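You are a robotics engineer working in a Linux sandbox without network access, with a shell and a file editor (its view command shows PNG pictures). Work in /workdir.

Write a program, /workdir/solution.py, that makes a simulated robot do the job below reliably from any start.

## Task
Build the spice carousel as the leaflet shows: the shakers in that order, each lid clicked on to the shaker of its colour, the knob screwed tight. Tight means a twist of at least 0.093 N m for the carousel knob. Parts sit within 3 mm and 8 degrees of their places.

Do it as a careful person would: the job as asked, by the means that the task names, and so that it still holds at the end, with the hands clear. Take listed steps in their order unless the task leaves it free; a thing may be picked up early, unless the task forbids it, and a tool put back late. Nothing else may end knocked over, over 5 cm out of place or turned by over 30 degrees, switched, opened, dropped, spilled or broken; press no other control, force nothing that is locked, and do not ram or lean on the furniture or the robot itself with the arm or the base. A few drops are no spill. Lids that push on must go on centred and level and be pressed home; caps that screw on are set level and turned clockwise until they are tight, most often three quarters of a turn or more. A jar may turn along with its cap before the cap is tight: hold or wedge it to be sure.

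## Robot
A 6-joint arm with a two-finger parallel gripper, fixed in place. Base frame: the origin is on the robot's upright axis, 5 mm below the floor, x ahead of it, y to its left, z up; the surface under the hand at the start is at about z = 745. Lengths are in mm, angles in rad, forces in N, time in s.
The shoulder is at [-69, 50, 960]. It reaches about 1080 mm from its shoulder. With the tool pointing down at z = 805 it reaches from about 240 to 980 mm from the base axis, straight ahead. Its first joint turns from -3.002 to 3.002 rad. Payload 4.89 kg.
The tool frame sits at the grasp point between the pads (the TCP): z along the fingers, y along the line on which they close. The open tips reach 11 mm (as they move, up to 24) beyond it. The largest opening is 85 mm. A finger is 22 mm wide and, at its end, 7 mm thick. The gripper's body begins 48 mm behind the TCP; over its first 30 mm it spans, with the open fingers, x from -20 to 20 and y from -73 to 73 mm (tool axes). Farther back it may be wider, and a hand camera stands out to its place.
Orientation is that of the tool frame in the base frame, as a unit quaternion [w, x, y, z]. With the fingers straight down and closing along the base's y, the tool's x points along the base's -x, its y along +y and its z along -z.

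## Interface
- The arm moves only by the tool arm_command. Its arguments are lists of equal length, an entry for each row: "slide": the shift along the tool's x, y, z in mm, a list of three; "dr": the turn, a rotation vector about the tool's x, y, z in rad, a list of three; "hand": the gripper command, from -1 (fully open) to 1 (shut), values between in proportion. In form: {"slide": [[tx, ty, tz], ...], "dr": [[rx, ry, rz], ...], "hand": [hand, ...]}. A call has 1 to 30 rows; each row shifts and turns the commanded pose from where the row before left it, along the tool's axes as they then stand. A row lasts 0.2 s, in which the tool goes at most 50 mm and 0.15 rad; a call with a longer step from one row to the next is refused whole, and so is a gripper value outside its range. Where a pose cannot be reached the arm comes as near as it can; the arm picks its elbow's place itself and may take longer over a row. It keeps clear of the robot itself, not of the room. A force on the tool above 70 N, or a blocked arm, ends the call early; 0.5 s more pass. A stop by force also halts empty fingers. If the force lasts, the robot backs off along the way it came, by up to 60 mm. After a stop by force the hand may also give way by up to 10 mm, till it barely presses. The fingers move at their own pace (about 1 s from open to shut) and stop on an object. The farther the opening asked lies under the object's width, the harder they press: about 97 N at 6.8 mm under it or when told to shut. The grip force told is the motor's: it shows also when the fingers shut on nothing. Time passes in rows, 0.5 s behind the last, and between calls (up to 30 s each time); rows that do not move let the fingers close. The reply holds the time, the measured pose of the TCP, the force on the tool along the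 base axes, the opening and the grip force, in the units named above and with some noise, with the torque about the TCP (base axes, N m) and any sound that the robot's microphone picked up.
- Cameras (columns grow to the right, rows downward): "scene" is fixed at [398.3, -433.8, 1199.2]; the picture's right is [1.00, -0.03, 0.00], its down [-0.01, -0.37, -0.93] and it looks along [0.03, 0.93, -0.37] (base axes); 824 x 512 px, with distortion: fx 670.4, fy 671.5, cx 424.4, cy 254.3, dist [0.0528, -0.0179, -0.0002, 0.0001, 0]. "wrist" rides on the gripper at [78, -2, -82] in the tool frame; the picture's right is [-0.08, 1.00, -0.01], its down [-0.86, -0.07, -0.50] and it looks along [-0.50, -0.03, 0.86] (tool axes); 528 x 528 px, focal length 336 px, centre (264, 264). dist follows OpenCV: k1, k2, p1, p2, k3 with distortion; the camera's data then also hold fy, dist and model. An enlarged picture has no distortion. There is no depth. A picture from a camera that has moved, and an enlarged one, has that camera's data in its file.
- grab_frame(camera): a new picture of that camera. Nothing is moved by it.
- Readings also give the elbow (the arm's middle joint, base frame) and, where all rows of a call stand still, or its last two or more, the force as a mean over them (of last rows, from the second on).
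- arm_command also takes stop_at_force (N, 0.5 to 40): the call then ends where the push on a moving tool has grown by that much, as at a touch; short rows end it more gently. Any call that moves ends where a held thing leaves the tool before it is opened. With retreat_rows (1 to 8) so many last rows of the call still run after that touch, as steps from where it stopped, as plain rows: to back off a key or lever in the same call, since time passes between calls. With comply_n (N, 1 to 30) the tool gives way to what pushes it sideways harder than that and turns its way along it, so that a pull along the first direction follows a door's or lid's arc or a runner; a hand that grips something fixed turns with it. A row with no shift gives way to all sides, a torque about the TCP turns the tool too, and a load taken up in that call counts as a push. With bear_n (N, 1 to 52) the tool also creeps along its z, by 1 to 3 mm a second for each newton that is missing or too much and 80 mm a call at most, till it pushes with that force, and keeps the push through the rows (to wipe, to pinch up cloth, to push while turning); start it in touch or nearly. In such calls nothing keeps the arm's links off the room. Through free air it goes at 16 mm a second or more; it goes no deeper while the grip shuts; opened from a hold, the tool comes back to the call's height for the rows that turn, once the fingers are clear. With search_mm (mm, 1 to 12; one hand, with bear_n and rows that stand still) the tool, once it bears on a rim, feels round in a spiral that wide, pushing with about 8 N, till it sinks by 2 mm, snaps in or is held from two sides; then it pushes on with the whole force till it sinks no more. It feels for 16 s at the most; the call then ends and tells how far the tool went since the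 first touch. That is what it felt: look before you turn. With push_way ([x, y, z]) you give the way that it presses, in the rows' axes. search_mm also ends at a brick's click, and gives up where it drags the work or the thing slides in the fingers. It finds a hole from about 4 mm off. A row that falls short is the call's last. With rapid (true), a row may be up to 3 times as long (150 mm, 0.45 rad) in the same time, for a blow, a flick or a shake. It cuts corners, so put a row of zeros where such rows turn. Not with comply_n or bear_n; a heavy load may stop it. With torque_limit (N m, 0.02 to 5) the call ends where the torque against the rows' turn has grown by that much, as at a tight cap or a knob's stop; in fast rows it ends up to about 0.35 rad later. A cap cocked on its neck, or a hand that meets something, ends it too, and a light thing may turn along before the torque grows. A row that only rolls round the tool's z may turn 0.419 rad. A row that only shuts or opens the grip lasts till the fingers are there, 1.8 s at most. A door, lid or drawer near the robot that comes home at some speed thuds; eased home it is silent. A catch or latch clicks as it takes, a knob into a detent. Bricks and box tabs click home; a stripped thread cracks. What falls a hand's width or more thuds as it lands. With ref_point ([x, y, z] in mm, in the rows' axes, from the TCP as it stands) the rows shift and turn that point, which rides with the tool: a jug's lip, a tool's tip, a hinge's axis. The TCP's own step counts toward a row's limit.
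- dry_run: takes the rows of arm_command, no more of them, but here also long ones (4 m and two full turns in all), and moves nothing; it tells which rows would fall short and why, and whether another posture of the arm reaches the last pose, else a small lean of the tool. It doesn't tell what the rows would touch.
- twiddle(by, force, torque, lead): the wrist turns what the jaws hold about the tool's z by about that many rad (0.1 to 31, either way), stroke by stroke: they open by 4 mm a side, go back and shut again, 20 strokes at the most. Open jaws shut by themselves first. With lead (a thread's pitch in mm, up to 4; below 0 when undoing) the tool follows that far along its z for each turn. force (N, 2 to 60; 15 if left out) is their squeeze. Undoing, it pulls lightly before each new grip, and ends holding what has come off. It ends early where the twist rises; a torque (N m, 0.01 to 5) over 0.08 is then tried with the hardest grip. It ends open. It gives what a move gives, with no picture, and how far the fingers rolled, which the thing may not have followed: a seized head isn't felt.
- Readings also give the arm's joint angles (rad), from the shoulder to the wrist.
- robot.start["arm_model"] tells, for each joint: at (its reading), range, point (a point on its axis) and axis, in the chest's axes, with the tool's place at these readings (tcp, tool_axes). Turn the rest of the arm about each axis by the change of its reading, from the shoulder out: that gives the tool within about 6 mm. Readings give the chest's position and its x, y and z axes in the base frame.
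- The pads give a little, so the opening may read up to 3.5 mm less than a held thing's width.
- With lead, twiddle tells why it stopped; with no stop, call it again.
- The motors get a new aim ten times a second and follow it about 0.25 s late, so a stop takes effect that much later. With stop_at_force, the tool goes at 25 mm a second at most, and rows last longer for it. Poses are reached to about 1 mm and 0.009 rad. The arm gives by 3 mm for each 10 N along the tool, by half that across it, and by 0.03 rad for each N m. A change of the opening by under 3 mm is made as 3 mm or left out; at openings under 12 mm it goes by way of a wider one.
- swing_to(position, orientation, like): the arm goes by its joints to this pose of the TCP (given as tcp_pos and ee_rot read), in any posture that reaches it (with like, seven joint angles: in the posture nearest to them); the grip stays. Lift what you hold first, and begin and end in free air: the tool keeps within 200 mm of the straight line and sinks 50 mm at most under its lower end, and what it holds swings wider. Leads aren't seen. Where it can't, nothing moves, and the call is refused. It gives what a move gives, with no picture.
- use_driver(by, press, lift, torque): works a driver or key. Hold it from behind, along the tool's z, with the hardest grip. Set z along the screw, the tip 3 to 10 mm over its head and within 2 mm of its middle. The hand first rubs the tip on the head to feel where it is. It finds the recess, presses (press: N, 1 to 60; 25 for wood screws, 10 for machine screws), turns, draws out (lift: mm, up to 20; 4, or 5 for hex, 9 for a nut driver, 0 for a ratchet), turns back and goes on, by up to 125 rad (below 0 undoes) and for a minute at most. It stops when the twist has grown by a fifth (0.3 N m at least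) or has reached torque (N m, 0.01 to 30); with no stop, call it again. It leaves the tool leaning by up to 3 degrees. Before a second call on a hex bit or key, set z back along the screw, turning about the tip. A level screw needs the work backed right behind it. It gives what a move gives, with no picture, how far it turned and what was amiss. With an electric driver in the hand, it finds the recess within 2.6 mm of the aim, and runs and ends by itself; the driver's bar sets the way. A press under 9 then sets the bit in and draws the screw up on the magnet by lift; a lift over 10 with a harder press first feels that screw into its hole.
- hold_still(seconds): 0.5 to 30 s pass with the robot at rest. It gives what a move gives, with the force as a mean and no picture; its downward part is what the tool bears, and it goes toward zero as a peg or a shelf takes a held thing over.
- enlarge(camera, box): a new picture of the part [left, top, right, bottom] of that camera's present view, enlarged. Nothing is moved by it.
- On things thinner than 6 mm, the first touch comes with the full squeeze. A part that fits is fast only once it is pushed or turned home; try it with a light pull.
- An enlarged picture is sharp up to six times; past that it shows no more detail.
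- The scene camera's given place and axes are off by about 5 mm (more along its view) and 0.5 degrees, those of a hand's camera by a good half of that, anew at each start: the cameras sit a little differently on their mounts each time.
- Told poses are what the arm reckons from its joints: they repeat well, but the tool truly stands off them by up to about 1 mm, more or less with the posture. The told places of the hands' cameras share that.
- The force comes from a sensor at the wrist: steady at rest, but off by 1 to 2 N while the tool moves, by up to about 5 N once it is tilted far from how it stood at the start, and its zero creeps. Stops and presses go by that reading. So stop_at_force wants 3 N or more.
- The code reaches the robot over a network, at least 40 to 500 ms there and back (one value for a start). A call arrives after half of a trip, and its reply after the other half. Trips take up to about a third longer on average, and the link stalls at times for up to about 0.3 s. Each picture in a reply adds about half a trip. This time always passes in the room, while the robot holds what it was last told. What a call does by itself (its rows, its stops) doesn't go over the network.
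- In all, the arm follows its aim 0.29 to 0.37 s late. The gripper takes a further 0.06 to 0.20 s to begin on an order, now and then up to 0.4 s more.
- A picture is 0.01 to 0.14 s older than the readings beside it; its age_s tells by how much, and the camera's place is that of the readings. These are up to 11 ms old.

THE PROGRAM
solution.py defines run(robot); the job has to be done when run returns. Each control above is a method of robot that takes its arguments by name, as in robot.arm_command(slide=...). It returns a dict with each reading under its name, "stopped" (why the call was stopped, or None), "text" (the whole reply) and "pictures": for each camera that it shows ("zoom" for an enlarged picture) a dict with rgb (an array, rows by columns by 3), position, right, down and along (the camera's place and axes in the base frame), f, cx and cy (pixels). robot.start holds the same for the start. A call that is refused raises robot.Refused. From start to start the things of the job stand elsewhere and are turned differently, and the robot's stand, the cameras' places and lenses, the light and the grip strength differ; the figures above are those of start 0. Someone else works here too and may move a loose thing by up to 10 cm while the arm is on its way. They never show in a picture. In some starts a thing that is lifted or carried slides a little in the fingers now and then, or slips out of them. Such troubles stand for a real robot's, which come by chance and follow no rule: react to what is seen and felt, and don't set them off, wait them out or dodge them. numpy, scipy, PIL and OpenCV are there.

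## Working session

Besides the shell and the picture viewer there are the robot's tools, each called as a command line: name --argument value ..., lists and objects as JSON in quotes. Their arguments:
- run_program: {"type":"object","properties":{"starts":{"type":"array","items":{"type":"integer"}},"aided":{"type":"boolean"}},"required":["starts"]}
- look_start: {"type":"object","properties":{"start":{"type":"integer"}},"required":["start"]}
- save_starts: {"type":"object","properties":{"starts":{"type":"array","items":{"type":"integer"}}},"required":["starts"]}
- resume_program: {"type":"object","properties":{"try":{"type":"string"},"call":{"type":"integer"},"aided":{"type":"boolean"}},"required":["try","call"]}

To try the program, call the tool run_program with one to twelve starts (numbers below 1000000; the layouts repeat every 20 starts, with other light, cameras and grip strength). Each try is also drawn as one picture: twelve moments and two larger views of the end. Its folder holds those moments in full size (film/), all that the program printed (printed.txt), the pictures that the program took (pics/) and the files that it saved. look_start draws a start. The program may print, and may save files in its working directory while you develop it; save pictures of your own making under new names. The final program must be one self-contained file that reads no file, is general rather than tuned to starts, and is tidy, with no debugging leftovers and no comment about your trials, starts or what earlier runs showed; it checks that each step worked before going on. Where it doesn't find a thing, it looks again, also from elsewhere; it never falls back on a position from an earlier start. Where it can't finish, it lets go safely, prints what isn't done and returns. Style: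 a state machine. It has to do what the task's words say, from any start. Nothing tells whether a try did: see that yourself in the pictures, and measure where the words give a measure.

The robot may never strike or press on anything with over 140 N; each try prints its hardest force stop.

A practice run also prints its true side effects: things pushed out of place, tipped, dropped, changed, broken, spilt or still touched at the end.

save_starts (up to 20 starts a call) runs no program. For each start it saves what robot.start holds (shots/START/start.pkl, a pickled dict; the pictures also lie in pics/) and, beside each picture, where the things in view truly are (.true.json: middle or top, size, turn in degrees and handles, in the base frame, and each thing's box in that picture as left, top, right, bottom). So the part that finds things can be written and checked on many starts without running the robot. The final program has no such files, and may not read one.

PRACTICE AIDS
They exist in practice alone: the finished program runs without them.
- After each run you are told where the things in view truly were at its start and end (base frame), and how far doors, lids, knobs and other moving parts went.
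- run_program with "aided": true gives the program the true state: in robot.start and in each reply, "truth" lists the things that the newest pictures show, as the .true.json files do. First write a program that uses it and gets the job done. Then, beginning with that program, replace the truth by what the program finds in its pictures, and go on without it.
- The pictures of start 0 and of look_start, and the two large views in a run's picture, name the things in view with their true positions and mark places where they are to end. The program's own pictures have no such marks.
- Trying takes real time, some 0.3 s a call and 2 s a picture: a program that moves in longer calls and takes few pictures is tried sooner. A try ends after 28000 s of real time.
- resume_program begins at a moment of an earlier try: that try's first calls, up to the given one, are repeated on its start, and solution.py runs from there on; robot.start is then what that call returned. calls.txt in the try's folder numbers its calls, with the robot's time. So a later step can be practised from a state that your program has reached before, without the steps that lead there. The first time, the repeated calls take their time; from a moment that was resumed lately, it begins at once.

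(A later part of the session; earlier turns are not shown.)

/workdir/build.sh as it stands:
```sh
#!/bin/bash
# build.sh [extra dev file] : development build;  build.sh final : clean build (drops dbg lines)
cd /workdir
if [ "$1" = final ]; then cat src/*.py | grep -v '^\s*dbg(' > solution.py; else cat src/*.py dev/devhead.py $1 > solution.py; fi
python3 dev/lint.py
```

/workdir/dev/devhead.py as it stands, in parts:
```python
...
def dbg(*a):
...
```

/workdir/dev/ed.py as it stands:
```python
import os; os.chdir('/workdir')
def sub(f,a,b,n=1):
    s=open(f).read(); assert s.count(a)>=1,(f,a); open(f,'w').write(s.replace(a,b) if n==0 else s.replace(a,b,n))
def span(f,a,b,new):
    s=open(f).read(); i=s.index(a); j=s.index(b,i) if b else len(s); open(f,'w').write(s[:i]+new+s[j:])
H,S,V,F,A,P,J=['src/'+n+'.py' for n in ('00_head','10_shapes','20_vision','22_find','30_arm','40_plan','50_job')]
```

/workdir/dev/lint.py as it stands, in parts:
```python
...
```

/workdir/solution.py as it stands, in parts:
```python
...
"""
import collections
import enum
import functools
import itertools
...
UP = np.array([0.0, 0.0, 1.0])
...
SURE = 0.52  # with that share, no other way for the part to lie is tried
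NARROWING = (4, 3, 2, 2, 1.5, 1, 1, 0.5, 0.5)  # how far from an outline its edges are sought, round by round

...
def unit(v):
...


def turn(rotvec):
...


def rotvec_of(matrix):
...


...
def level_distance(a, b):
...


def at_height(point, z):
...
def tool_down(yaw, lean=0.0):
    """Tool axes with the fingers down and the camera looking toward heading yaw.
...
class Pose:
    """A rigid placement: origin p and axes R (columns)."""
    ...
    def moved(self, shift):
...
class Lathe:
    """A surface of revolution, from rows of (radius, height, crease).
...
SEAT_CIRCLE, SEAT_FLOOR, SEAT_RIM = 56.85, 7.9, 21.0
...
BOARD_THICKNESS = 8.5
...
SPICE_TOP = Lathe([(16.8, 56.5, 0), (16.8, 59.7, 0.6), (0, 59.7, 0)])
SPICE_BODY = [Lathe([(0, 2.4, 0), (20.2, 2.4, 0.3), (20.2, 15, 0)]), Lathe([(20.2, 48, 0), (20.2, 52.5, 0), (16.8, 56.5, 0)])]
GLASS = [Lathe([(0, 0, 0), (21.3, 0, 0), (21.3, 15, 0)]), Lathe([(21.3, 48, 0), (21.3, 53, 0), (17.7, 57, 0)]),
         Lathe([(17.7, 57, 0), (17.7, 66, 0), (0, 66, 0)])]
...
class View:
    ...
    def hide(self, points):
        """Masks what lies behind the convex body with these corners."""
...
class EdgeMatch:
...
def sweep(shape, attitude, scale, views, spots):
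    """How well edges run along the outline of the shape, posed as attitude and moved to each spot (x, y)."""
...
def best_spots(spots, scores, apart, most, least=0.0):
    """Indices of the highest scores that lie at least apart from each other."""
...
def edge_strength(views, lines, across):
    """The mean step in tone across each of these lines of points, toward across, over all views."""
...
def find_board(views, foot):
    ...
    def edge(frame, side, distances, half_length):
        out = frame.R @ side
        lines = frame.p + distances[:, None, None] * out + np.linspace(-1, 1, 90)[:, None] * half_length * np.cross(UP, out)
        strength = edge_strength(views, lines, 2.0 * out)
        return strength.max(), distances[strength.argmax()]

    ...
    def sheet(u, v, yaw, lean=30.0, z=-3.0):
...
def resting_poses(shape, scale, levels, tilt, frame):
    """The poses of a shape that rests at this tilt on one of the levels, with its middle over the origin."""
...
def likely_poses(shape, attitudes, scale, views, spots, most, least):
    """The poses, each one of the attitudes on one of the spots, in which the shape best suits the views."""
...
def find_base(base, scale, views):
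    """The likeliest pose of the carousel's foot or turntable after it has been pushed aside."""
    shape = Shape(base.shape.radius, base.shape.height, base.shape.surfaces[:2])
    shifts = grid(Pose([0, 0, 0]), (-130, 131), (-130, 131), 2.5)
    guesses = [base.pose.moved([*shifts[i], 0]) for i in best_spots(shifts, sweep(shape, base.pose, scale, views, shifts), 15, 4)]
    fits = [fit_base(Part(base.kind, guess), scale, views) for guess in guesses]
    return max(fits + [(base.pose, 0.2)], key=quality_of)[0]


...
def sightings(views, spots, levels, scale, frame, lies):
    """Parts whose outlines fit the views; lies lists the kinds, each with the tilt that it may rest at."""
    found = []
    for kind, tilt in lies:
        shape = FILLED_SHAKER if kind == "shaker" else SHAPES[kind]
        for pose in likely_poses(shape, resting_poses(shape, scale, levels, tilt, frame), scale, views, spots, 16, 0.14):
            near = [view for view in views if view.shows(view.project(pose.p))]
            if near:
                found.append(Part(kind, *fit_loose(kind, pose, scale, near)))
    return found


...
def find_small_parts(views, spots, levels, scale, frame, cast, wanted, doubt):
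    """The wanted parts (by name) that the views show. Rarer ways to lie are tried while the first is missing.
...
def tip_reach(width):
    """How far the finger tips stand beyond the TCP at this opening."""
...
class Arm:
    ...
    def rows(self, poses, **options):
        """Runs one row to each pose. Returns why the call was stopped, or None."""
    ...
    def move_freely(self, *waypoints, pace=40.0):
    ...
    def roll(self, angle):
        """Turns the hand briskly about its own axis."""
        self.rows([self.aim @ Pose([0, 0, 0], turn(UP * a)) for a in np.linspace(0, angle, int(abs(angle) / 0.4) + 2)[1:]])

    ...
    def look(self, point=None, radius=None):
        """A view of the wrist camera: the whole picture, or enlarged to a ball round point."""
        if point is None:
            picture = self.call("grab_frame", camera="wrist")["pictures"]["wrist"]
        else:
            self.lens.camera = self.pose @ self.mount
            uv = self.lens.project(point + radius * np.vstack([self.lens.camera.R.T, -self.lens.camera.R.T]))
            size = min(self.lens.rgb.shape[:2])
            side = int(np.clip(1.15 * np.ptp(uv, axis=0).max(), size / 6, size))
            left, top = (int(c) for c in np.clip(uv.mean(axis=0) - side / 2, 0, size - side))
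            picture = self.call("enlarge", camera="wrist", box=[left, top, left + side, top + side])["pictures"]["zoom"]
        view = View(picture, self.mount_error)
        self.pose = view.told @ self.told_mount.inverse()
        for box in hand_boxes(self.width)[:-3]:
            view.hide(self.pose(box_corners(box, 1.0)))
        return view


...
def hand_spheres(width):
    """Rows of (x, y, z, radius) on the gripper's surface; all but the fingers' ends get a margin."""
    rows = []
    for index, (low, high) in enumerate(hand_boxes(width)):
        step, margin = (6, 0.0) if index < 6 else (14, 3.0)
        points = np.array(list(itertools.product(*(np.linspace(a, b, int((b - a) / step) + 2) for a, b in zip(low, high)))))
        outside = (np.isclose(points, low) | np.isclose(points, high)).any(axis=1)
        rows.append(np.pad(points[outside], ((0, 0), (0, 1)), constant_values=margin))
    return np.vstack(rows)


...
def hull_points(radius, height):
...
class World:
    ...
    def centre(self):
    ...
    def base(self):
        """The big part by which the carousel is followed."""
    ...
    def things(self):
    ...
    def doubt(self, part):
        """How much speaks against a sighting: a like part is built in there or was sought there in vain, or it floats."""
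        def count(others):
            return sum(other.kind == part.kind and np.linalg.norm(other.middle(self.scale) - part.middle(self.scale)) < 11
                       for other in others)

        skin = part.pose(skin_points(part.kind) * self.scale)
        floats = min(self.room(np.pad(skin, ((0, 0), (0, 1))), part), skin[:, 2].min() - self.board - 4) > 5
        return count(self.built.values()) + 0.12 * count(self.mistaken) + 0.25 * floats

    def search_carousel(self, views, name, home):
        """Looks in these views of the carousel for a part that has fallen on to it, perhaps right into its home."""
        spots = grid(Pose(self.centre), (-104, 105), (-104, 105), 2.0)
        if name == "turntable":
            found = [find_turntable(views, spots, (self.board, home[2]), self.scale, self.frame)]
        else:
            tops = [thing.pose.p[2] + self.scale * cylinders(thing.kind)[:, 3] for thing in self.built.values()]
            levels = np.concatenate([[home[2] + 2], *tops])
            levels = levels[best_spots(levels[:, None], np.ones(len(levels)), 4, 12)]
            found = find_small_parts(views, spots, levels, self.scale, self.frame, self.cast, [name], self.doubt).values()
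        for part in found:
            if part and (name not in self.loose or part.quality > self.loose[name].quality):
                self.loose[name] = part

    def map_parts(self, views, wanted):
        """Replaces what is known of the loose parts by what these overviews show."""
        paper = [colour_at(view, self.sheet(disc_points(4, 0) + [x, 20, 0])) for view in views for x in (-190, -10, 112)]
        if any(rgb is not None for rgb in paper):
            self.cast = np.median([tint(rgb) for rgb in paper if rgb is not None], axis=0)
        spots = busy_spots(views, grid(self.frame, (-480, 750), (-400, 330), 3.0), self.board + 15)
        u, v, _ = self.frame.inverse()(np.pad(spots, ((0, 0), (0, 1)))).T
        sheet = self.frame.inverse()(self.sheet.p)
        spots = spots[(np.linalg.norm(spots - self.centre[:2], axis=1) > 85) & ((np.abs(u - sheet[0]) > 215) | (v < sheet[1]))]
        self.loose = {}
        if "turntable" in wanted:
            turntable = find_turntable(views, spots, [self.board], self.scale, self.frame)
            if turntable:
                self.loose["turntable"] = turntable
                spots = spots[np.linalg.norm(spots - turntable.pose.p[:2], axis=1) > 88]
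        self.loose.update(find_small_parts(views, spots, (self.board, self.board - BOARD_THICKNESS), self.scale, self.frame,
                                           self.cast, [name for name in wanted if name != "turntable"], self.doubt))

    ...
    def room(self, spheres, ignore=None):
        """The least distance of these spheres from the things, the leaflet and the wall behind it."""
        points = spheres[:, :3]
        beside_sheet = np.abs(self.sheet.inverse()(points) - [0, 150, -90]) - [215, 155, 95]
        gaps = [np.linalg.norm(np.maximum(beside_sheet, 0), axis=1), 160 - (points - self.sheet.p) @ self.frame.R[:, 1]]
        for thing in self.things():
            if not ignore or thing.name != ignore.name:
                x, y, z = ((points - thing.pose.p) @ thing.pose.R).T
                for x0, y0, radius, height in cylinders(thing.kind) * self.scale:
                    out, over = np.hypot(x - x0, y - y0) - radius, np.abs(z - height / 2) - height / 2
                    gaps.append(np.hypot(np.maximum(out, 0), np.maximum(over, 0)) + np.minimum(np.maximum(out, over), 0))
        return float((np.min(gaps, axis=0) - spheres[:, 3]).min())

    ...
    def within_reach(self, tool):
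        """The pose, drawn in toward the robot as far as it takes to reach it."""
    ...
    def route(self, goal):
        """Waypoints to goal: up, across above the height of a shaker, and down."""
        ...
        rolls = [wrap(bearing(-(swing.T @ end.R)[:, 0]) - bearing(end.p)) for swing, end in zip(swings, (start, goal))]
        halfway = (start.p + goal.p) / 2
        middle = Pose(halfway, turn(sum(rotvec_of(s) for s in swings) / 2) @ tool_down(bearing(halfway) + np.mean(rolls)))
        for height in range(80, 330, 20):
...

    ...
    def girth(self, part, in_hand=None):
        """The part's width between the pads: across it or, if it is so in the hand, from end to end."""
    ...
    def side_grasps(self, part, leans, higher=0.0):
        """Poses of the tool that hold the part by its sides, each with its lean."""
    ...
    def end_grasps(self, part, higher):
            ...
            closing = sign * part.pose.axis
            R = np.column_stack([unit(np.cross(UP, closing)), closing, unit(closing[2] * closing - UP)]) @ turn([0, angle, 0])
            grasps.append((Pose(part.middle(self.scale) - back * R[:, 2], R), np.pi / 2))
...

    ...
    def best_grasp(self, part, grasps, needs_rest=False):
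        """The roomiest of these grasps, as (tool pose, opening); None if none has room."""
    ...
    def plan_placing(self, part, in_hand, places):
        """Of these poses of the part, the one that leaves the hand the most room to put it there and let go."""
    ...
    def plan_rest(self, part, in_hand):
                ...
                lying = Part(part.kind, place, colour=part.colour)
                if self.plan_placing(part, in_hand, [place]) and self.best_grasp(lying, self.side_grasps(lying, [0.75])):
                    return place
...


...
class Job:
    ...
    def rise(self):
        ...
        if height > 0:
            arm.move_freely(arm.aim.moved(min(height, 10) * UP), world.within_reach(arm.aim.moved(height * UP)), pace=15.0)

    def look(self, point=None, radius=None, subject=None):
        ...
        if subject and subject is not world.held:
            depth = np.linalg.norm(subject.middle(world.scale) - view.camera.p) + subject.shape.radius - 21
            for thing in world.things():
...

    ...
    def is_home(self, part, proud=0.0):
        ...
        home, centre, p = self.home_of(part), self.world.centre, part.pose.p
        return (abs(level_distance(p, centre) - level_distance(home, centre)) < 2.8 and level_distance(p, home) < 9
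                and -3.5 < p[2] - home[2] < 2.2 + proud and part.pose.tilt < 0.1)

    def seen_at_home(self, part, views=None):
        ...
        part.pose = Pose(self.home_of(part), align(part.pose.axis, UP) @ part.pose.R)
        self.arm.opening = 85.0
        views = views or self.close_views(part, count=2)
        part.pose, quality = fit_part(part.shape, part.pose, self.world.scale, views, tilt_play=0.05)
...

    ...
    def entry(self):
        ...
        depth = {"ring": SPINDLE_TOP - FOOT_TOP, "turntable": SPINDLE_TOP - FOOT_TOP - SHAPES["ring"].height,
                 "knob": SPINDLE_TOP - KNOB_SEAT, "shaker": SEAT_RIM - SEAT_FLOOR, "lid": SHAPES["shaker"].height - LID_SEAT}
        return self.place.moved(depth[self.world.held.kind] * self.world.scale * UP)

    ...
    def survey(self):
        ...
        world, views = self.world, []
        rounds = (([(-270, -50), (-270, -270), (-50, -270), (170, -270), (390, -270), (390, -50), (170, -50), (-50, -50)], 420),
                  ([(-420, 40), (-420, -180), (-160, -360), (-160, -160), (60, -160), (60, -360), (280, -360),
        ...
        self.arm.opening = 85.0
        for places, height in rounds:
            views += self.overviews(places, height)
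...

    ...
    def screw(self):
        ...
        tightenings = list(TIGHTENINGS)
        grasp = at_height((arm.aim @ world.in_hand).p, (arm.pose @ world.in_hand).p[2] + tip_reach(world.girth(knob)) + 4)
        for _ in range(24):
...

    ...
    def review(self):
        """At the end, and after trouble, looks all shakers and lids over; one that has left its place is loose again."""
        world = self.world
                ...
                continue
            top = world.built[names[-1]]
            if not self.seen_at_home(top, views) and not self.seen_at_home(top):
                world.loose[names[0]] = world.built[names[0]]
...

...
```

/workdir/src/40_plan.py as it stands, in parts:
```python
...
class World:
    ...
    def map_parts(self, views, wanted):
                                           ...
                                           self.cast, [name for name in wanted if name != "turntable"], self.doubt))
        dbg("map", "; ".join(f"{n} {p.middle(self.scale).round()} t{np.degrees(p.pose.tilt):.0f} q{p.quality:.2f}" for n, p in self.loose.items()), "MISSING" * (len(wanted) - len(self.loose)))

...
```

```bash
cd /workdir && cat > /tmp/e.py <<'E'
exec(open('/workdir/dev/ed.py').read())
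sub(J,'level_distance(home, centre)) < 2.8','level_distance(home, centre)) < 3.2')
sub(J,'-3.5 < p[2] - home[2] < 2.2 + proud','-3.5 < p[2] - home[2] < 3.0 + proud')
sub(J,'''            top = world.built[names[-1]]
''','''            top = copy.copy(world.built[names[-1]])
''')
sub(H,'import collections\n','import collections\nimport copy\n')
sub(S,'(20.2, 15, 0)]), Lathe([(20.2, 48','(20.2, 15, 0)]),\n              Lathe([(20.2, 48')
sub(V,'''        lines = frame.p + distances[:, None, None] * out + np.linspace(-1, 1, 90)[:, None] * half_length * np.cross(UP, out)
        strength = edge_strength(views, lines, 2.0 * out)''','''        line = frame.p + np.linspace(-half_length, half_length, 90)[:, None] * np.cross(UP, out)
        strength = edge_strength(views, line + distances[:, None, None] * out, 2.0 * out)''')
sub(F,'''    guesses = [base.pose.moved([*shifts[i], 0]) for i in best_spots(shifts, sweep(shape, base.pose, scale, views, shifts), 15, 4)]''',
'''    scores = sweep(shape, base.pose, scale, views, shifts)
    guesses = [base.pose.moved([*shifts[i], 0]) for i in best_spots(shifts, scores, 15, 4)]''')
sub(F,'''        for pose in likely_poses(shape, resting_poses(shape, scale, levels, tilt, frame), scale, views, spots, 16, 0.14):''',
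'''        attitudes = resting_poses(shape, scale, levels, tilt, frame)
        for pose in likely_poses(shape, attitudes, scale, views, spots, 16, 0.14):''')
sub(A,'''        self.rows([self.aim @ Pose([0, 0, 0], turn(UP * a)) for a in np.linspace(0, angle, int(abs(angle) / 0.4) + 2)[1:]])''',
'''        angles = np.linspace(0, angle, int(abs(angle) / 0.4) + 2)[1:]
        self.rows([self.aim @ Pose([0, 0, 0], turn(UP * a)) for a in angles])''')
sub(P,'''        points = np.array(list(itertools.product(*(np.linspace(a, b, int((b - a) / step) + 2) for a, b in zip(low, high)))))''',
'''        ticks = [np.linspace(a, b, int((b - a) / step) + 2) for a, b in zip(low, high)]
        points = np.array(list(itertools.product(*ticks)))''')
span(P,'        """How much speaks against a sighting','        skin = part.pose(skin_points','''        """How much speaks against a sighting: a like part is built in or was missed there, or it floats."""
        def count(others):
            return sum(np.linalg.norm(other.middle(self.scale) - part.middle(self.scale)) < 11
                       for other in others if other.kind == part.kind)

''')
sub(P,'''            found = find_small_parts(views, spots, levels, self.scale, self.frame, self.cast, [name], self.doubt).values()''','''            found = self.small_parts(views, spots, levels, [name]).values()''')
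sub(P,'''    def search_carousel(''','''    def small_parts(self, views, spots, levels, wanted):
        return find_small_parts(views, spots, levels, self.scale, self.frame, self.cast, wanted, self.doubt)

    def search_carousel(''')
sub(P,'''[x, 20, 0])) for view in views for x''','''[x, 20, 0]))
                 for view in views for x''')
sub(P,'''        spots = spots[(np.linalg.norm(spots - self.centre[:2], axis=1) > 85) & ((np.abs(u - sheet[0]) > 215) | (v < sheet[1]))]''',
'''        off_leaflet = (np.abs(u - sheet[0]) > 215) | (v < sheet[1])
        spots = spots[off_leaflet & (np.linalg.norm(spots - self.centre[:2], axis=1) > 85)]''')
span(P,'        self.loose.update(find_small_parts(','        dbg("map"','''        levels = (self.board, self.board - BOARD_THICKNESS)
        self.loose.update(self.small_parts(views, spots, levels, [name for name in wanted if name != "turntable"]))
''')
sub(P,'''                    gaps.append(np.hypot(np.maximum(out, 0), np.maximum(over, 0)) + np.minimum(np.maximum(out, over), 0))''',
'''                    inside = np.minimum(np.maximum(out, over), 0)
                    gaps.append(np.hypot(np.maximum(out, 0), np.maximum(over, 0)) + inside)''')
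sub(P,'''        halfway = (start.p + goal.p) / 2
        middle = Pose(halfway, turn(sum(rotvec_of(s) for s in swings) / 2) @ tool_down(''','''        halfway, mean_swing = (start.p + goal.p) / 2, turn(sum(rotvec_of(s) for s in swings) / 2)
        middle = Pose(halfway, mean_swing @ tool_down(''')
sub(P,'''            R = np.column_stack([unit(np.cross(UP, closing)), closing, unit(closing[2] * closing - UP)]) @ turn([0, angle, 0])''',
'''            down = unit(closing[2] * closing - UP)
            R = np.column_stack([np.cross(closing, down), closing, down]) @ turn([0, angle, 0])''')
sub(P,'''                if self.plan_placing(part, in_hand, [place]) and self.best_grasp(lying, self.side_grasps(lying, [0.75])):''',
'''                if (self.plan_placing(part, in_hand, [place])
                        and self.best_grasp(lying, self.side_grasps(lying, [0.75]))):''')
sub(J,'''            arm.move_freely(arm.aim.moved(min(height, 10) * UP), world.within_reach(arm.aim.moved(height * UP)), pace=15.0)''',
'''            clear = world.within_reach(arm.aim.moved(height * UP))
            arm.move_freely(arm.aim.moved(min(height, 10) * UP), clear, pace=15.0)''')
span(J,'            depth = np.linalg.norm(subject.middle','        return view\n','''            middle = subject.middle(world.scale)
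            depth = np.linalg.norm(middle - view.camera.p) + subject.shape.radius - 21
            for thing in world.things():
                if (thing.kind == "shaker" and level_distance(thing.middle(world.scale), middle) > 25
                        and 60 < np.linalg.norm(thing.middle(world.scale) - view.camera.p) < depth):
                    view.hide(thing.pose((hull_points(21.5, 46) + 16 * UP) * world.scale))
''')
sub(J,'SEAT_RIM - SEAT_FLOOR, "lid":','SEAT_RIM - SEAT_FLOOR,\n                 "lid":')
span(J,'        rounds = (([(-270','        self.arm.opening = 85.0\n        for places','')
sub(J,'for places, height in rounds:','for height, places in SURVEYS:')
sub(H,'NARROWING =','''SURVEYS = (  # the camera's height over the board, and its places from the foot: first look, second look
    (420, [(-270, -50), (-270, -270), (-50, -270), (170, -270), (390, -270), (390, -50), (170, -50), (-50, -50)]),
    (370, [(-420, 40), (-420, -180), (-160, -360), (-160, -160), (60, -160), (60, -360), (280, -360), (280, -160),
           (560, -330), (560, -150), (560, 60), (340, 80)]))
NARROWING =''')
sub(J,'''        grasp = at_height((arm.aim @ world.in_hand).p, (arm.pose @ world.in_hand).p[2] + tip_reach(world.girth(knob)) + 4)''',
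'''        underside = (arm.pose @ world.in_hand).p[2]
        grasp = at_height((arm.aim @ world.in_hand).p, underside + tip_reach(world.held_girth) + 4)''')
sub(J,'"""At the end, and after trouble, looks all shakers and lids over; one that has left its place is loose again."""','"""After trouble, and at the end, looks shakers and lids over; one that has left its place is loose again."""')
E
python3 /tmp/e.py; ./build.sh final; awk 'length>120{print FILENAME":"FNR": "$0}' solution.py; grep -nE "dbg|truth|snap\(|open\(" solution.py; wc -l solution.py; tail -c 60 solution.py | od -c | tail -3
```

```text
1954 solution.py
0000040   o   b   o   t   )   :  \n                   J   o   b   (   r
0000060   o   b   o   t   )   .   r   u   n   (   )  \n
0000074
```

run_program --starts '[100,101,102,103,105,106,108,109,112,114,116,117]'

```text
start 100: the program ran to its end; ended at 681 s after 453 calls; force stops 0; side effects: none; picture: runs/025_start100/film.png
truly, at the start (base frame, mm): bearing ring middle [715.0, 339.0, 759.0], turned 139.0 degrees; spice turntable middle [344.0, 632.0, 787.0], turned -119.0 degrees; red paprika shaker middle [397.0, 250.0, 778.0], turned 117.0 degrees; green marjoram shaker middle [680.0, 282.0, 787.0], turned 74.0 degrees; yellow caraway shaker middle [639.0, 122.0, 787.0], turned 107.0 degrees; black pepper shaker middle [551.0, 273.0, 787.0], turned 149.0 degrees; blue garlic shaker middle [655.0, 404.0, 787.0], turned -23.0 degrees; red shaker lid middle [445.0, 307.0, 761.0], turned -163.0 degrees; green shaker lid middle [523.0, 193.0, 761.0], turned -33.0 degrees; yellow shaker lid middle [382.0, 332.0, 761.0], turned -148.0 degrees; black shaker lid middle [546.0, 140.0, 761.0], turned -172.0 degrees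; blue shaker lid middle [302.0, 425.0, 761.0], turned 25.0 degrees; carousel knob middle [201.0, 592.0, 768.0], turned -85.0 degrees; carousel foot middle [494.0, 450.0, 814.0], turned -49.0 degrees; carousel parts board middle [480.0, 438.0, 749.0], turned -49.0 degrees; spice carousel leaflet middle [687.0, 618.0, 878.0], turned -50.0 degrees
truly, at the end (base frame, mm): spice turntable middle [494.0, 450.0, 821.0], turned -117.0 degrees; red paprika shaker middle [454.0, 410.0, 830.0], turned 136.0 degrees; green marjoram shaker middle [520.0, 398.0, 830.0], turned 18.0 degrees; yellow caraway shaker middle [550.0, 458.0, 830.0], turned 132.0 degrees; black pepper shaker middle [503.0, 506.0, 830.0], turned -157.0 degrees; blue garlic shaker middle [443.0, 476.0, 830.0], turned -80.0 degrees; red shaker lid middle [454.0, 410.0, 862.0], turned -152.0 degrees; green shaker lid middle [520.0, 398.0, 862.0], turned -22.0 degrees; yellow shaker lid middle [550.0, 458.0, 862.0], turned -145.0 degrees; black shaker lid middle [503.0, 506.0, 862.0], turned -111.0 degrees; blue shaker lid middle [443.0, 476.0, 862.0], turned 2.0 degrees; carousel knob middle [494.0, 450.0, 874.0], turned 130.0 degrees; carousel foot middle [494.0, 450.0, 814.0], turned -49.0 degrees; carousel parts board middle [480.0, 438.0, 749.0], turned -49.0 degrees
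The carousel is built.

start 101: the program ran to its end; ended at 928 s after 527 calls; force stops 0; side effects: none; picture: runs/025_start101/film.png
truly, at the start (base frame, mm): bearing ring middle [150.0, 606.0, 747.0], turned 65.0 degrees; spice turntable middle [243.0, 818.0, 777.0], turned 9.0 degrees; red paprika shaker middle [611.0, 400.0, 777.0], turned 137.0 degrees; green marjoram shaker middle [338.0, 400.0, 757.0], turned -32.0 degrees; yellow caraway shaker middle [524.0, 529.0, 777.0], turned -90.0 degrees; black pepper shaker middle [579.0, 601.0, 777.0], turned -48.0 degrees; blue garlic shaker middle [749.0, 432.0, 757.0], turned 54.0 degrees; red shaker lid middle [342.0, 485.0, 753.0], turned 73.0 degrees; green shaker lid middle [721.0, 575.0, 752.0], turned -6.0 degrees; yellow shaker lid middle [396.0, 501.0, 753.0], turned 123.0 degrees; black shaker lid middle [477.0, 420.0, 753.0], turned -103.0 degrees; blue shaker lid middle [559.0, 362.0, 753.0], turned 39.0 degrees; carousel knob middle [242.0, 551.0, 759.0], turned 152.0 degrees
truly, at the end (base frame, mm): spice turntable middle [413.0, 639.0, 810.0], turned -38.0 degrees; red paprika shaker middle [381.0, 597.0, 818.0], turned 161.0 degrees; green marjoram shaker middle [443.0, 596.0, 818.0], turned 7.0 degrees; yellow caraway shaker middle [464.0, 654.0, 818.0], turned -80.0 degrees; black pepper shaker middle [415.0, 693.0, 818.0], turned 6.0 degrees; blue garlic shaker middle [362.0, 656.0, 818.0], turned -138.0 degrees; red shaker lid middle [381.0, 597.0, 849.0], turned 83.0 degrees; green shaker lid middle [443.0, 596.0, 848.0], turned 65.0 degrees; yellow shaker lid middle [464.0, 654.0, 848.0], turned 122.0 degrees; black shaker lid middle [415.0, 693.0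, 848.0], turned -58.0 degrees; blue shaker lid middle [362.0, 656.0, 848.0], turned -6.0 degrees; carousel knob middle [413.0, 640.0, 860.0], turned 29.0 degrees; carousel foot middle [413.0, 640.0, 803.0], turned -40.0 degrees; carousel parts board middle [400.0, 624.0, 741.0], turned -38.0 degrees; spice carousel leaflet middle [567.0, 835.0, 870.0], turned -38.0 degrees
The carousel is built.

start 102: the program ran to its end; ended at 789 s after 508 calls; force stops 0; side effects: none; picture: runs/025_start102/film.png
truly, at the start (base frame, mm): bearing ring middle [355.0, 538.0, 758.0], turned 150.0 degrees; spice turntable middle [360.0, 803.0, 789.0], turned 112.0 degrees; red paprika shaker middle [674.0, 652.0, 789.0], turned 20.0 degrees; green marjoram shaker middle [665.0, 525.0, 789.0], turned -26.0 degrees; yellow caraway shaker middle [686.0, 333.0, 789.0], turned -23.0 degrees; black pepper shaker middle [733.0, 422.0, 789.0], turned -126.0 degrees; blue garlic shaker middle [841.0, 533.0, 789.0], turned 116.0 degrees; red shaker lid middle [783.0, 588.0, 765.0], turned -75.0 degrees; green shaker lid middle [441.0, 475.0, 762.0], turned -129.0 degrees; yellow shaker lid middle [203.0, 672.0, 762.0], turned 5.0 degrees; black shaker lid middle [557.0, 412.0, 765.0], turned -43.0 degrees; blue shaker lid middle [606.0, 457.0, 765.0], turned 85.0 degrees; carousel knob middle [497.0, 495.0, 771.0], turned 122.0 degrees
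truly, at the end (base frame, mm): spice turntable middle [520.0, 654.0, 822.0], turned 104.0 degrees; red paprika shaker middle [486.0, 614.0, 830.0], turned 29.0 degrees; green marjoram shaker middle [549.0, 610.0, 830.0], turned -93.0 degrees; yellow caraway shaker middle [573.0, 667.0, 830.0], turned 0.0 degrees; black pepper shaker middle [524.0, 707.0, 830.0], turned -58.0 degrees; blue garlic shaker middle [471.0, 674.0, 830.0], turned 72.0 degrees; red shaker lid middle [486.0, 614.0, 860.0], turned -60.0 degrees; green shaker lid middle [549.0, 610.0, 860.0], turned -62.0 degrees; yellow shaker lid middle [573.0, 667.0, 860.0], turned -1.0 degrees; black shaker lid middle [524.0, 707.0, 860.0], turned 2.0 degrees; blue shaker lid middle [471.0, 674.0, 860.0], turned 25.0 degrees; carousel knob middle [520.0, 654.0, 872.0], turned -171.0 degrees; carousel foot middle [520.0, 654.0, 815.0], turned -39.0 degrees; carousel parts board middle [507.0, 639.0, 753.0], turned -39.0 degrees; spice carousel leaflet middle [677.0, 848.0, 882.0], turned -39.0 degrees
The carousel is built.

start 103: the program ran to its end; ended at 729 s after 442 calls; force stops 0; side effects: none; picture: runs/025_start103/film.png
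truly, at the start (base frame, mm): bearing ring middle [440.0, 296.0, 745.0], turned -170.0 degrees; spice turntable middle [338.0, 630.0, 773.0], turned 63.0 degrees; red paprika shaker middle [603.0, 130.0, 773.0], turned 156.0 degrees; green marjoram shaker middle [638.0, 202.0, 773.0], turned -147.0 degrees; yellow caraway shaker middle [553.0, 197.0, 773.0], turned 118.0 degrees; black pepper shaker middle [488.0, 340.0, 773.0], turned -29.0 degrees; blue garlic shaker middle [753.0, 358.0, 773.0], turned -30.0 degrees; red shaker lid middle [426.0, 351.0, 748.0], turned 3.0 degrees; green shaker lid middle [804.0, 308.0, 745.0], turned 68.0 degrees; yellow shaker lid middle [544.0, 260.0, 748.0], turned -73.0 degrees; black shaker lid middle [730.0, 294.0, 748.0], turned 163.0 degrees; blue shaker lid middle [491.0, 238.0, 748.0], turned -177.0 degrees; carousel knob middle [241.0, 492.0, 754.0], turned -128.0 degrees
truly, at the end (base frame, mm): spice turntable middle [485.0, 483.0, 807.0], turned 29.0 degrees; red paprika shaker middle [448.0, 443.0, 815.0], turned -165.0 degrees; green marjoram shaker middle [513.0, 434.0, 815.0], turned 167.0 degrees; yellow caraway shaker middle [540.0, 494.0, 815.0], turned 148.0 degrees; black pepper shaker middle [492.0, 539.0, 815.0], turned 25.0 degrees; blue garlic shaker middle [435.0, 507.0, 815.0], turned -83.0 degrees; red shaker lid middle [448.0, 443.0, 846.0], turned 11.0 degrees; green shaker lid middle [513.0, 434.0, 846.0], turned 107.0 degrees; yellow shaker lid middle [540.0, 494.0, 846.0], turned -59.0 degrees; black shaker lid middle [492.0, 539.0, 846.0], turned -145.0 degrees; blue shaker lid middle [435.0, 507.0, 846.0], turned -103.0 degrees; carousel knob middle [484.0, 483.0, 858.0], turned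 -92.0 degrees; carousel foot middle [484.0, 483.0, 799.0], turned -45.0 degrees; carousel parts board middle [471.0, 470.0, 736.0], turned -45.0 degrees; spice carousel leaflet middle [660.0, 667.0, 864.0], turned -44.0 degrees
The carousel is built.

start 105: the program ran to its end; ended at 737 s after 459 calls; force stops 0; side effects: none; picture: runs/025_start105/film.png
truly, at the start (base frame, mm): bearing ring middle [209.0, 562.0, 747.0], turned -52.0 degrees; spice turntable middle [296.0, 759.0, 775.0], turned 144.0 degrees; red paprika shaker middle [435.0, 333.0, 775.0], turned 100.0 degrees; green marjoram shaker middle [523.0, 470.0, 775.0], turned -71.0 degrees; yellow caraway shaker middle [648.0, 436.0, 775.0], turned 100.0 degrees; black pepper shaker middle [714.0, 484.0, 767.0], turned 80.0 degrees; blue garlic shaker middle [337.0, 434.0, 775.0], turned -47.0 degrees; red shaker lid middle [594.0, 521.0, 749.0], turned 38.0 degrees; green shaker lid middle [441.0, 411.0, 749.0], turned 92.0 degrees; yellow shaker lid middle [237.0, 508.0, 749.0], turned -17.0 degrees; black shaker lid middle [549.0, 227.0, 749.0], turned -3.0 degrees; blue shaker lid middle [678.0, 303.0, 747.0], turned 162.0 degrees; carousel knob middle [122.0, 649.0, 756.0], turned -23.0 degrees
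truly, at the end (base frame, mm): spice turntable middle [426.0, 552.0, 809.0], turned 100.0 degrees; red paprika shaker middle [387.0, 511.0, 818.0], turned 117.0 degrees; green marjoram shaker middle [452.0, 501.0, 818.0], turned 50.0 degrees; yellow caraway shaker middle [482.0, 562.0, 818.0], turned 101.0 degrees; black pepper shaker middle [434.0, 609.0, 818.0], turned 96.0 degrees; blue garlic shaker middle [374.0, 577.0, 818.0], turned -127.0 degrees; red shaker lid middle [387.0, 511.0, 849.0], turned 46.0 degrees; green shaker lid middle [452.0, 501.0, 849.0], turned 32.0 degrees; yellow shaker lid middle [482.0, 562.0, 849.0], turned -32.0 degrees; black shaker lid middle [434.0, 609.0, 849.0], turned 49.0 degrees; blue shaker lid middle [374.0, 577.0, 849.0], turned -118.0 degrees; carousel knob middle [425.0, 552.0, 862.0], turned 173.0 degrees; carousel foot middle [425.0, 552.0, 802.0], turned -46.0 degrees; carousel parts board middle [411.0, 539.0, 738.0], turned -45.0 degrees; spice carousel leaflet middle [601.0, 730.0, 866.0], turned -45.0 degrees
The carousel is built.

start 106: the program ran to its end; ended at 876 s after 510 calls; force stops 0; side effects: none; picture: runs/025_start106/film.png
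truly, at the start (base frame, mm): bearing ring middle [425.0, 376.0, 753.0], turned -2.0 degrees; spice turntable middle [435.0, 633.0, 780.0], turned -5.0 degrees; red paprika shaker middle [733.0, 241.0, 780.0], turned -3.0 degrees; green marjoram shaker middle [656.0, 349.0, 780.0], turned 103.0 degrees; yellow caraway shaker middle [584.0, 214.0, 780.0], turned -131.0 degrees; black pepper shaker middle [679.0, 183.0, 780.0], turned -4.0 degrees; blue garlic shaker middle [758.0, 202.0, 780.0], turned 130.0 degrees; red shaker lid middle [331.0, 543.0, 756.0], turned 157.0 degrees; green shaker lid middle [821.0, 307.0, 753.0], turned -29.0 degrees; yellow shaker lid middle [492.0, 241.0, 756.0], turned 133.0 degrees; black shaker lid middle [599.0, 291.0, 756.0], turned -170.0 degrees; blue shaker lid middle [369.0, 379.0, 756.0], turned -174.0 degrees; carousel knob middle [229.0, 551.0, 762.0], turned -81.0 degrees; carousel foot middle [531.0, 440.0, 806.0], turned -52.0 degrees; carousel parts board middle [516.0, 429.0, 744.0], turned -52.0 degrees
truly, at the end (base frame, mm): spice turntable middle [531.0, 441.0, 813.0], turned -55.0 degrees; red paprika shaker middle [486.0, 409.0, 821.0], turned 57.0 degrees; green marjoram shaker middle [546.0, 389.0, 821.0], turned 36.0 degrees; yellow caraway shaker middle [585.0, 440.0, 821.0], turned -116.0 degrees; black pepper shaker middle [547.0, 492.0, 821.0], turned 56.0 degrees; blue garlic shaker middle [487.0, 473.0, 821.0], turned -102.0 degrees; red shaker lid middle [486.0, 409.0, 851.0], turned 144.0 degrees; green shaker lid middle [546.0, 389.0, 851.0], turned 162.0 degrees; yellow shaker lid middle [585.0, 440.0, 851.0], turned 141.0 degrees; black shaker lid middle [547.0, 492.0, 851.0], turned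 -132.0 degrees; blue shaker lid middle [487.0, 473.0, 851.0], turned 111.0 degrees; carousel knob middle [531.0, 441.0, 863.0], turned 65.0 degrees; carousel foot middle [531.0, 441.0, 806.0], turned -52.0 degrees; carousel parts board middle [516.0, 429.0, 744.0], turned -52.0 degrees
CARRY (green lid): the arm did not get there: stopped in row 10: the held thing left the tool; the commanded pose is now the measured one
The carousel is built.

start 108: the program ran to its end; ended at 724 s after 455 calls; force stops 0; side effects: none; picture: runs/025_start108/film.png
truly, at the start (base frame, mm): bearing ring middle [326.0, 434.0, 748.0], turned 121.0 degrees; spice turntable middle [353.0, 665.0, 776.0], turned -30.0 degrees; red paprika shaker middle [596.0, 336.0, 777.0], turned 97.0 degrees; green marjoram shaker middle [390.0, 379.0, 777.0], turned -159.0 degrees; yellow caraway shaker middle [843.0, 332.0, 777.0], turned 51.0 degrees; black pepper shaker middle [545.0, 251.0, 777.0], turned 31.0 degrees; blue garlic shaker middle [628.0, 234.0, 777.0], turned -21.0 degrees; red shaker lid middle [426.0, 329.0, 749.0], turned 101.0 degrees; green shaker lid middle [742.0, 221.0, 751.0], turned -52.0 degrees; yellow shaker lid middle [202.0, 538.0, 747.0], turned 67.0 degrees; black shaker lid middle [803.0, 293.0, 751.0], turned -78.0 degrees; blue shaker lid middle [584.0, 169.0, 748.0], turned -143.0 degrees; carousel knob middle [232.0, 612.0, 757.0], turned 83.0 degrees; carousel foot middle [526.0, 478.0, 804.0], turned -44.0 degrees; carousel parts board middle [513.0, 464.0, 739.0], turned -44.0 degrees; spice carousel leaflet middle [702.0, 664.0, 867.0], turned -43.0 degrees
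truly, at the end (base frame, mm): spice turntable middle [527.0, 478.0, 811.0], turned -44.0 degrees; red paprika shaker middle [488.0, 438.0, 819.0], turned 113.0 degrees; green marjoram shaker middle [553.0, 428.0, 820.0], turned 127.0 degrees; yellow caraway shaker middle [584.0, 488.0, 820.0], turned 73.0 degrees; black pepper shaker middle [536.0, 535.0, 820.0], turned 96.0 degrees; blue garlic shaker middle [476.0, 503.0, 819.0], turned -65.0 degrees; red shaker lid middle [488.0, 438.0, 851.0], turned 94.0 degrees; green shaker lid middle [553.0, 428.0, 851.0], turned -13.0 degrees; yellow shaker lid middle [584.0, 488.0, 851.0], turned 65.0 degrees; black shaker lid middle [536.0, 535.0, 851.0], turned -18.0 degrees; blue shaker lid middle [476.0, 503.0, 851.0], turned 150.0 degrees; carousel knob middle [527.0, 479.0, 864.0], turned -21.0 degrees; carousel foot middle [527.0, 479.0, 804.0], turned -46.0 degrees; carousel parts board middle [513.0, 464.0, 739.0], turned -44.0 degrees
The carousel is built.

start 109: the program ran to its end; ended at 992 s after 497 calls; force stops 0; side effects: none; picture: runs/025_start109/film.png
truly, at the start (base frame, mm): bearing ring middle [527.0, 537.0, 744.0], turned 115.0 degrees; spice turntable middle [248.0, 695.0, 771.0], turned 24.0 degrees; red paprika shaker middle [495.0, 362.0, 771.0], turned 51.0 degrees; green marjoram shaker middle [260.0, 340.0, 751.0], turned -40.0 degrees; yellow caraway shaker middle [484.0, 493.0, 771.0], turned -63.0 degrees; black pepper shaker middle [650.0, 493.0, 771.0], turned 127.0 degrees; blue garlic shaker middle [652.0, 329.0, 763.0], turned -121.0 degrees; red shaker lid middle [142.0, 603.0, 746.0], turned -146.0 degrees; green shaker lid middle [461.0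, 254.0, 746.0], turned -58.0 degrees; yellow shaker lid middle [518.0, 225.0, 746.0], turned 47.0 degrees; black shaker lid middle [263.0, 489.0, 746.0], turned -102.0 degrees; blue shaker lid middle [351.0, 331.0, 744.0], turned -175.0 degrees; carousel knob middle [80.0, 635.0, 752.0], turned 40.0 degrees
truly, at the end (base frame, mm): spice turntable middle [372.0, 558.0, 805.0], turned 33.0 degrees; red paprika shaker middle [337.0, 515.0, 813.0], turned 67.0 degrees; green marjoram shaker middle [402.0, 511.0, 813.0], turned -31.0 degrees; yellow caraway shaker middle [426.0, 573.0, 813.0], turned -48.0 degrees; black pepper shaker middle [375.0, 613.0, 813.0], turned 180.0 degrees; blue garlic shaker middle [321.0, 578.0, 813.0], turned 7.0 degrees; red shaker lid middle [337.0, 515.0, 844.0], turned -168.0 degrees; green shaker lid middle [402.0, 511.0, 844.0], turned -97.0 degrees; yellow shaker lid middle [426.0, 573.0, 844.0], turned 76.0 degrees; black shaker lid middle [375.0, 613.0, 844.0], turned -88.0 degrees; blue shaker lid middle [321.0, 578.0, 844.0], turned 171.0 degrees; carousel knob middle [372.0, 558.0, 856.0], turned -144.0 degrees; carousel foot middle [372.0, 558.0, 797.0], turned -40.0 degrees; carousel parts board middle [359.0, 543.0, 735.0], turned -40.0 degrees; spice carousel leaflet middle [533.0, 749.0, 863.0], turned -40.0 degrees
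The carousel is built.

start 112: the program ran to its end; ended at 1031 s after 605 calls; force stops 0; side effects: none; picture: runs/025_start112/film.png
truly, at the start (base frame, mm): bearing ring middle [553.0, -117.0, 744.0], turned 13.0 degrees; spice turntable middle [658.0, 305.0, 771.0], turned 96.0 degrees; red paprika shaker middle [546.0, -211.0, 771.0], turned 152.0 degrees; green marjoram shaker middle [678.0, -96.0, 771.0], turned -108.0 degrees; yellow caraway shaker middle [420.0, -176.0, 751.0], turned -83.0 degrees; black pepper shaker middle [848.0, -285.0, 750.0], turned -94.0 degrees; blue garlic shaker middle [670.0, -340.0, 762.0], turned -82.0 degrees; red shaker lid middle [488.0, 162.0, 746.0], turned 23.0 degrees; green shaker lid middle [464.0, -210.0, 743.0], turned 140.0 degrees; yellow shaker lid middle [492.0, 321.0, 746.0], turned -133.0 degrees; black shaker lid middle [738.0, -343.0, 737.0], turned 27.0 degrees; blue shaker lid middle [608.0, -325.0, 744.0], turned -98.0 degrees; carousel knob middle [472.0, 36.0, 752.0], turned -114.0 degrees; carousel foot middle [646.0, 15.0, 797.0], turned -88.0 degrees; carousel parts board middle [626.0, 14.0, 735.0], turned -88.0 degrees
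truly, at the end (base frame, mm): spice turntable middle [646.0, 13.0, 804.0], turned 58.0 degrees; red paprika shaker middle [592.0, 11.0, 812.0], turned 177.0 degrees; green marjoram shaker middle [632.0, -39.0, 812.0], turned -127.0 degrees; yellow caraway shaker middle [692.0, -16.0, 812.0], turned -2.0 degrees; black pepper shaker middle [687.0, 48.0, 812.0], turned 146.0 degrees; blue garlic shaker middle [625.0, 64.0, 812.0], turned -117.0 degrees; red shaker lid middle [592.0, 11.0, 843.0], turned 5.0 degrees; green shaker lid middle [632.0, -39.0, 843.0], turned 82.0 degrees; yellow shaker lid middle [692.0, -16.0, 843.0], turned -149.0 degrees; black shaker lid middle [687.0, 48.0, 843.0], turned 119.0 degrees; blue shaker lid middle [625.0, 64.0, 843.0], turned -74.0 degrees; carousel knob middle [646.0, 14.0, 855.0], turned -103.0 degrees; carousel foot middle [646.0, 14.0, 797.0], turned -89.0 degrees; carousel parts board middle [626.0, 14.0, 735.0], turned -88.0 degrees; spice carousel leaflet middle [896.0, 22.0, 863.0], turned -88.0 degrees
PICK (yellow lid): the fingers are 32.9 mm apart, so they don't hold the yellow lid
The carousel is built.

start 114: the program ran to its end; ended at 796 s after 510 calls; force stops 0; side effects: none; picture: runs/025_start114/film.png
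truly, at the start (base frame, mm): bearing ring middle [671.0, 262.0, 757.0], turned -140.0 degrees; spice turntable middle [875.0, 262.0, 788.0], turned -64.0 degrees; red paprika shaker middle [896.0, -209.0, 788.0], turned 30.0 degrees; green marjoram shaker middle [931.0, -112.0, 788.0], turned 47.0 degrees; yellow caraway shaker middle [830.0, -189.0, 788.0], turned -18.0 degrees; black pepper shaker middle [942.0, -277.0, 788.0], turned -172.0 degrees; blue garlic shaker middle [597.0, -178.0, 767.0], turned -94.0 degrees; red shaker lid middle [749.0, -268.0, 763.0], turned 27.0 degrees; green shaker lid middle [697.0, -108.0, 763.0], turned -1.0 degrees; yellow shaker lid middle [663.0, -67.0, 763.0], turned 82.0 degrees; black shaker lid middle [684.0, 18.0, 763.0], turned 25.0 degrees; blue shaker lid middle [761.0, -189.0, 763.0], turned -62.0 degrees; carousel knob middle [776.0, 139.0, 770.0], turned -69.0 degrees
truly, at the end (base frame, mm): spice turntable middle [845.0, 30.0, 821.0], turned -93.0 degrees; red paprika shaker middle [791.0, 33.0, 829.0], turned 46.0 degrees; green marjoram shaker middle [825.0, -20.0, 829.0], turned -26.0 degrees; yellow caraway shaker middle [887.0, -4.0, 829.0], turned -10.0 degrees; black pepper shaker middle [891.0, 60.0, 829.0], turned -111.0 degrees; blue garlic shaker middle [831.0, 82.0, 829.0], turned -173.0 degrees; red shaker lid middle [791.0, 33.0, 860.0], turned 58.0 degrees; green shaker lid middle [825.0, -20.0, 860.0], turned -44.0 degrees; yellow shaker lid middle [887.0, -4.0, 860.0], turned 82.0 degrees; black shaker lid middle [891.0, 60.0, 860.0], turned 47.0 degrees; blue shaker lid middle [831.0, 82.0, 860.0], turned -122.0 degrees; carousel knob middle [846.0, 31.0, 872.0], turned -101.0 degrees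; carousel foot middle [846.0, 31.0, 814.0], turned -95.0 degrees; carousel parts board middle [826.0, 33.0, 752.0], turned -95.0 degrees
The carousel is built.

start 116: the program ran to its end; ended at 1418 s after 677 calls; force stops 0; side effects: none; picture: runs/025_start116/film.png
truly, at the start (base frame, mm): bearing ring middle [673.0, 303.0, 748.0], turned -157.0 degrees; spice turntable middle [409.0, 697.0, 776.0], turned -175.0 degrees; red paprika shaker middle [722.0, 398.0, 776.0], turned -150.0 degrees; green marjoram shaker middle [562.0, 207.0, 776.0], turned 58.0 degrees; yellow caraway shaker middle [668.0, 484.0, 776.0], turned -167.0 degrees; black pepper shaker middle [565.0, 118.0, 756.0], turned 131.0 degrees; blue garlic shaker middle [842.0, 193.0, 755.0], turned 41.0 degrees; red shaker lid middle [625.0, 342.0, 751.0], turned 40.0 degrees; green shaker lid middle [479.0, 365.0, 751.0], turned 55.0 degrees; yellow shaker lid middle [584.0, 261.0, 751.0], turned -106.0 degrees; black shaker lid middle [698.0, 242.0, 751.0], turned -126.0 degrees; blue shaker lid middle [823.0, 357.0, 751.0], turned -79.0 degrees; carousel knob middle [291.0, 576.0, 757.0], turned -148.0 degrees; carousel foot middle [557.0, 464.0, 803.0], turned -47.0 degrees; carousel parts board middle [543.0, 452.0, 739.0], turned -47.0 degrees
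truly, at the end (base frame, mm): spice turntable middle [558.0, 465.0, 810.0], turned 170.0 degrees; red paprika shaker middle [518.0, 426.0, 818.0], turned -141.0 degrees; green marjoram shaker middle [582.0, 414.0, 818.0], turned -23.0 degrees; yellow caraway shaker middle [614.0, 472.0, 818.0], turned -111.0 degrees; black pepper shaker middle [567.0, 519.0, 818.0], turned 134.0 degrees; blue garlic shaker middle [509.0, 490.0, 818.0], turned 120.0 degrees; red shaker lid middle [518.0, 426.0, 850.0], turned 12.0 degrees; green shaker lid middle [582.0, 414.0, 850.0], turned 24.0 degrees; yellow shaker lid middle [614.0, 472.0, 850.0], turned -90.0 degrees; black shaker lid middle [567.0, 519.0, 850.0], turned -80.0 degrees; blue shaker lid middle [509.0, 490.0, 850.0], turned -71.0 degrees; carousel knob middle [558.0, 465.0, 862.0], turned 140.0 degrees; carousel foot middle [558.0, 465.0, 803.0], turned -47.0 degrees; carousel parts board middle [544.0, 452.0, 739.0], turned -47.0 degrees
PICK (green shaker): the arm did not get there: stopped in row 6: the held thing left the tool; the commanded pose is now the measured one
PICK (blue shaker): the arm did not get there: stopped in row 7: the held thing left the tool; the commanded pose is now the measured one
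The carousel is built.

start 117: the program ran to its end; ended at 1099 s after 578 calls; force stops 0; side effects: none; picture: runs/025_start117/film.png
truly, at the start (base frame, mm): bearing ring middle [193.0, 505.0, 748.0], turned 72.0 degrees; spice turntable middle [186.0, 757.0, 783.0], turned 57.0 degrees; red paprika shaker middle [442.0, 406.0, 784.0], turned 102.0 degrees; green marjoram shaker middle [551.0, 293.0, 784.0], turned 23.0 degrees; yellow caraway shaker middle [530.0, 554.0, 784.0], turned 99.0 degrees; black pepper shaker middle [704.0, 402.0, 775.0], turned 127.0 degrees; blue garlic shaker middle [750.0, 541.0, 763.0], turned 145.0 degrees; red shaker lid middle [472.0, 462.0, 759.0], turned 179.0 degrees; green shaker lid middle [489.0, 274.0, 756.0], turned -157.0 degrees; yellow shaker lid middle [339.0, 455.0, 759.0], turned -72.0 degrees; black shaker lid middle [423.0, 340.0, 758.0], turned 53.0 degrees; blue shaker lid middle [631.0, 365.0, 757.0], turned -171.0 degrees; carousel knob middle [100.0, 590.0, 756.0], turned -58.0 degrees; carousel parts board middle [377.0, 579.0, 748.0], turned -40.0 degrees; carousel foot middle [389.0, 593.0, 809.0], turned -40.0 degrees
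truly, at the end (base frame, mm): spice turntable middle [389.0, 594.0, 816.0], turned 37.0 degrees; red paprika shaker middle [358.0, 549.0, 824.0], turned 119.0 degrees; green marjoram shaker middle [421.0, 551.0, 824.0], turned 124.0 degrees; yellow caraway shaker middle [440.0, 611.0, 824.0], turned 114.0 degrees; black pepper shaker middle [389.0, 647.0, 824.0], turned -163.0 degrees; blue garlic shaker middle [339.0, 610.0, 824.0], turned 174.0 degrees; red shaker lid middle [358.0, 549.0, 854.0], turned -164.0 degrees; green shaker lid middle [421.0, 551.0, 854.0], turned 151.0 degrees; yellow shaker lid middle [440.0, 611.0, 854.0], turned -64.0 degrees; black shaker lid middle [389.0, 647.0, 854.0], turned 93.0 degrees; blue shaker lid middle [339.0, 610.0, 854.0], turned -148.0 degrees; carousel knob middle [389.0, 594.0, 866.0], turned 23.0 degrees; carousel foot middle [389.0, 594.0, 809.0], turned -40.0 degrees; carousel parts board middle [377.0, 579.0, 748.0], turned -40.0 degrees; spice carousel leaflet middle [566.0, 775.0, 876.0], turned -41.0 degrees
PICK (yellow shaker): the yellow shaker has moved
LOCATE (yellow shaker): the yellow shaker is not where it was seen
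The carousel is built.
```

```bash
cd /workdir && md5sum solution.py && wc -l solution.py && ls runs | tail -15
```

```text
f76ec3a0040d8445a4a0559cfc10c39d  solution.py
1954 solution.py
024_start33
024_start41
024_start49
025_start100
025_start101
025_start102
025_start103
025_start105
025_start106
025_start108
025_start109
025_start112
025_start114
025_start116
025_start117
```

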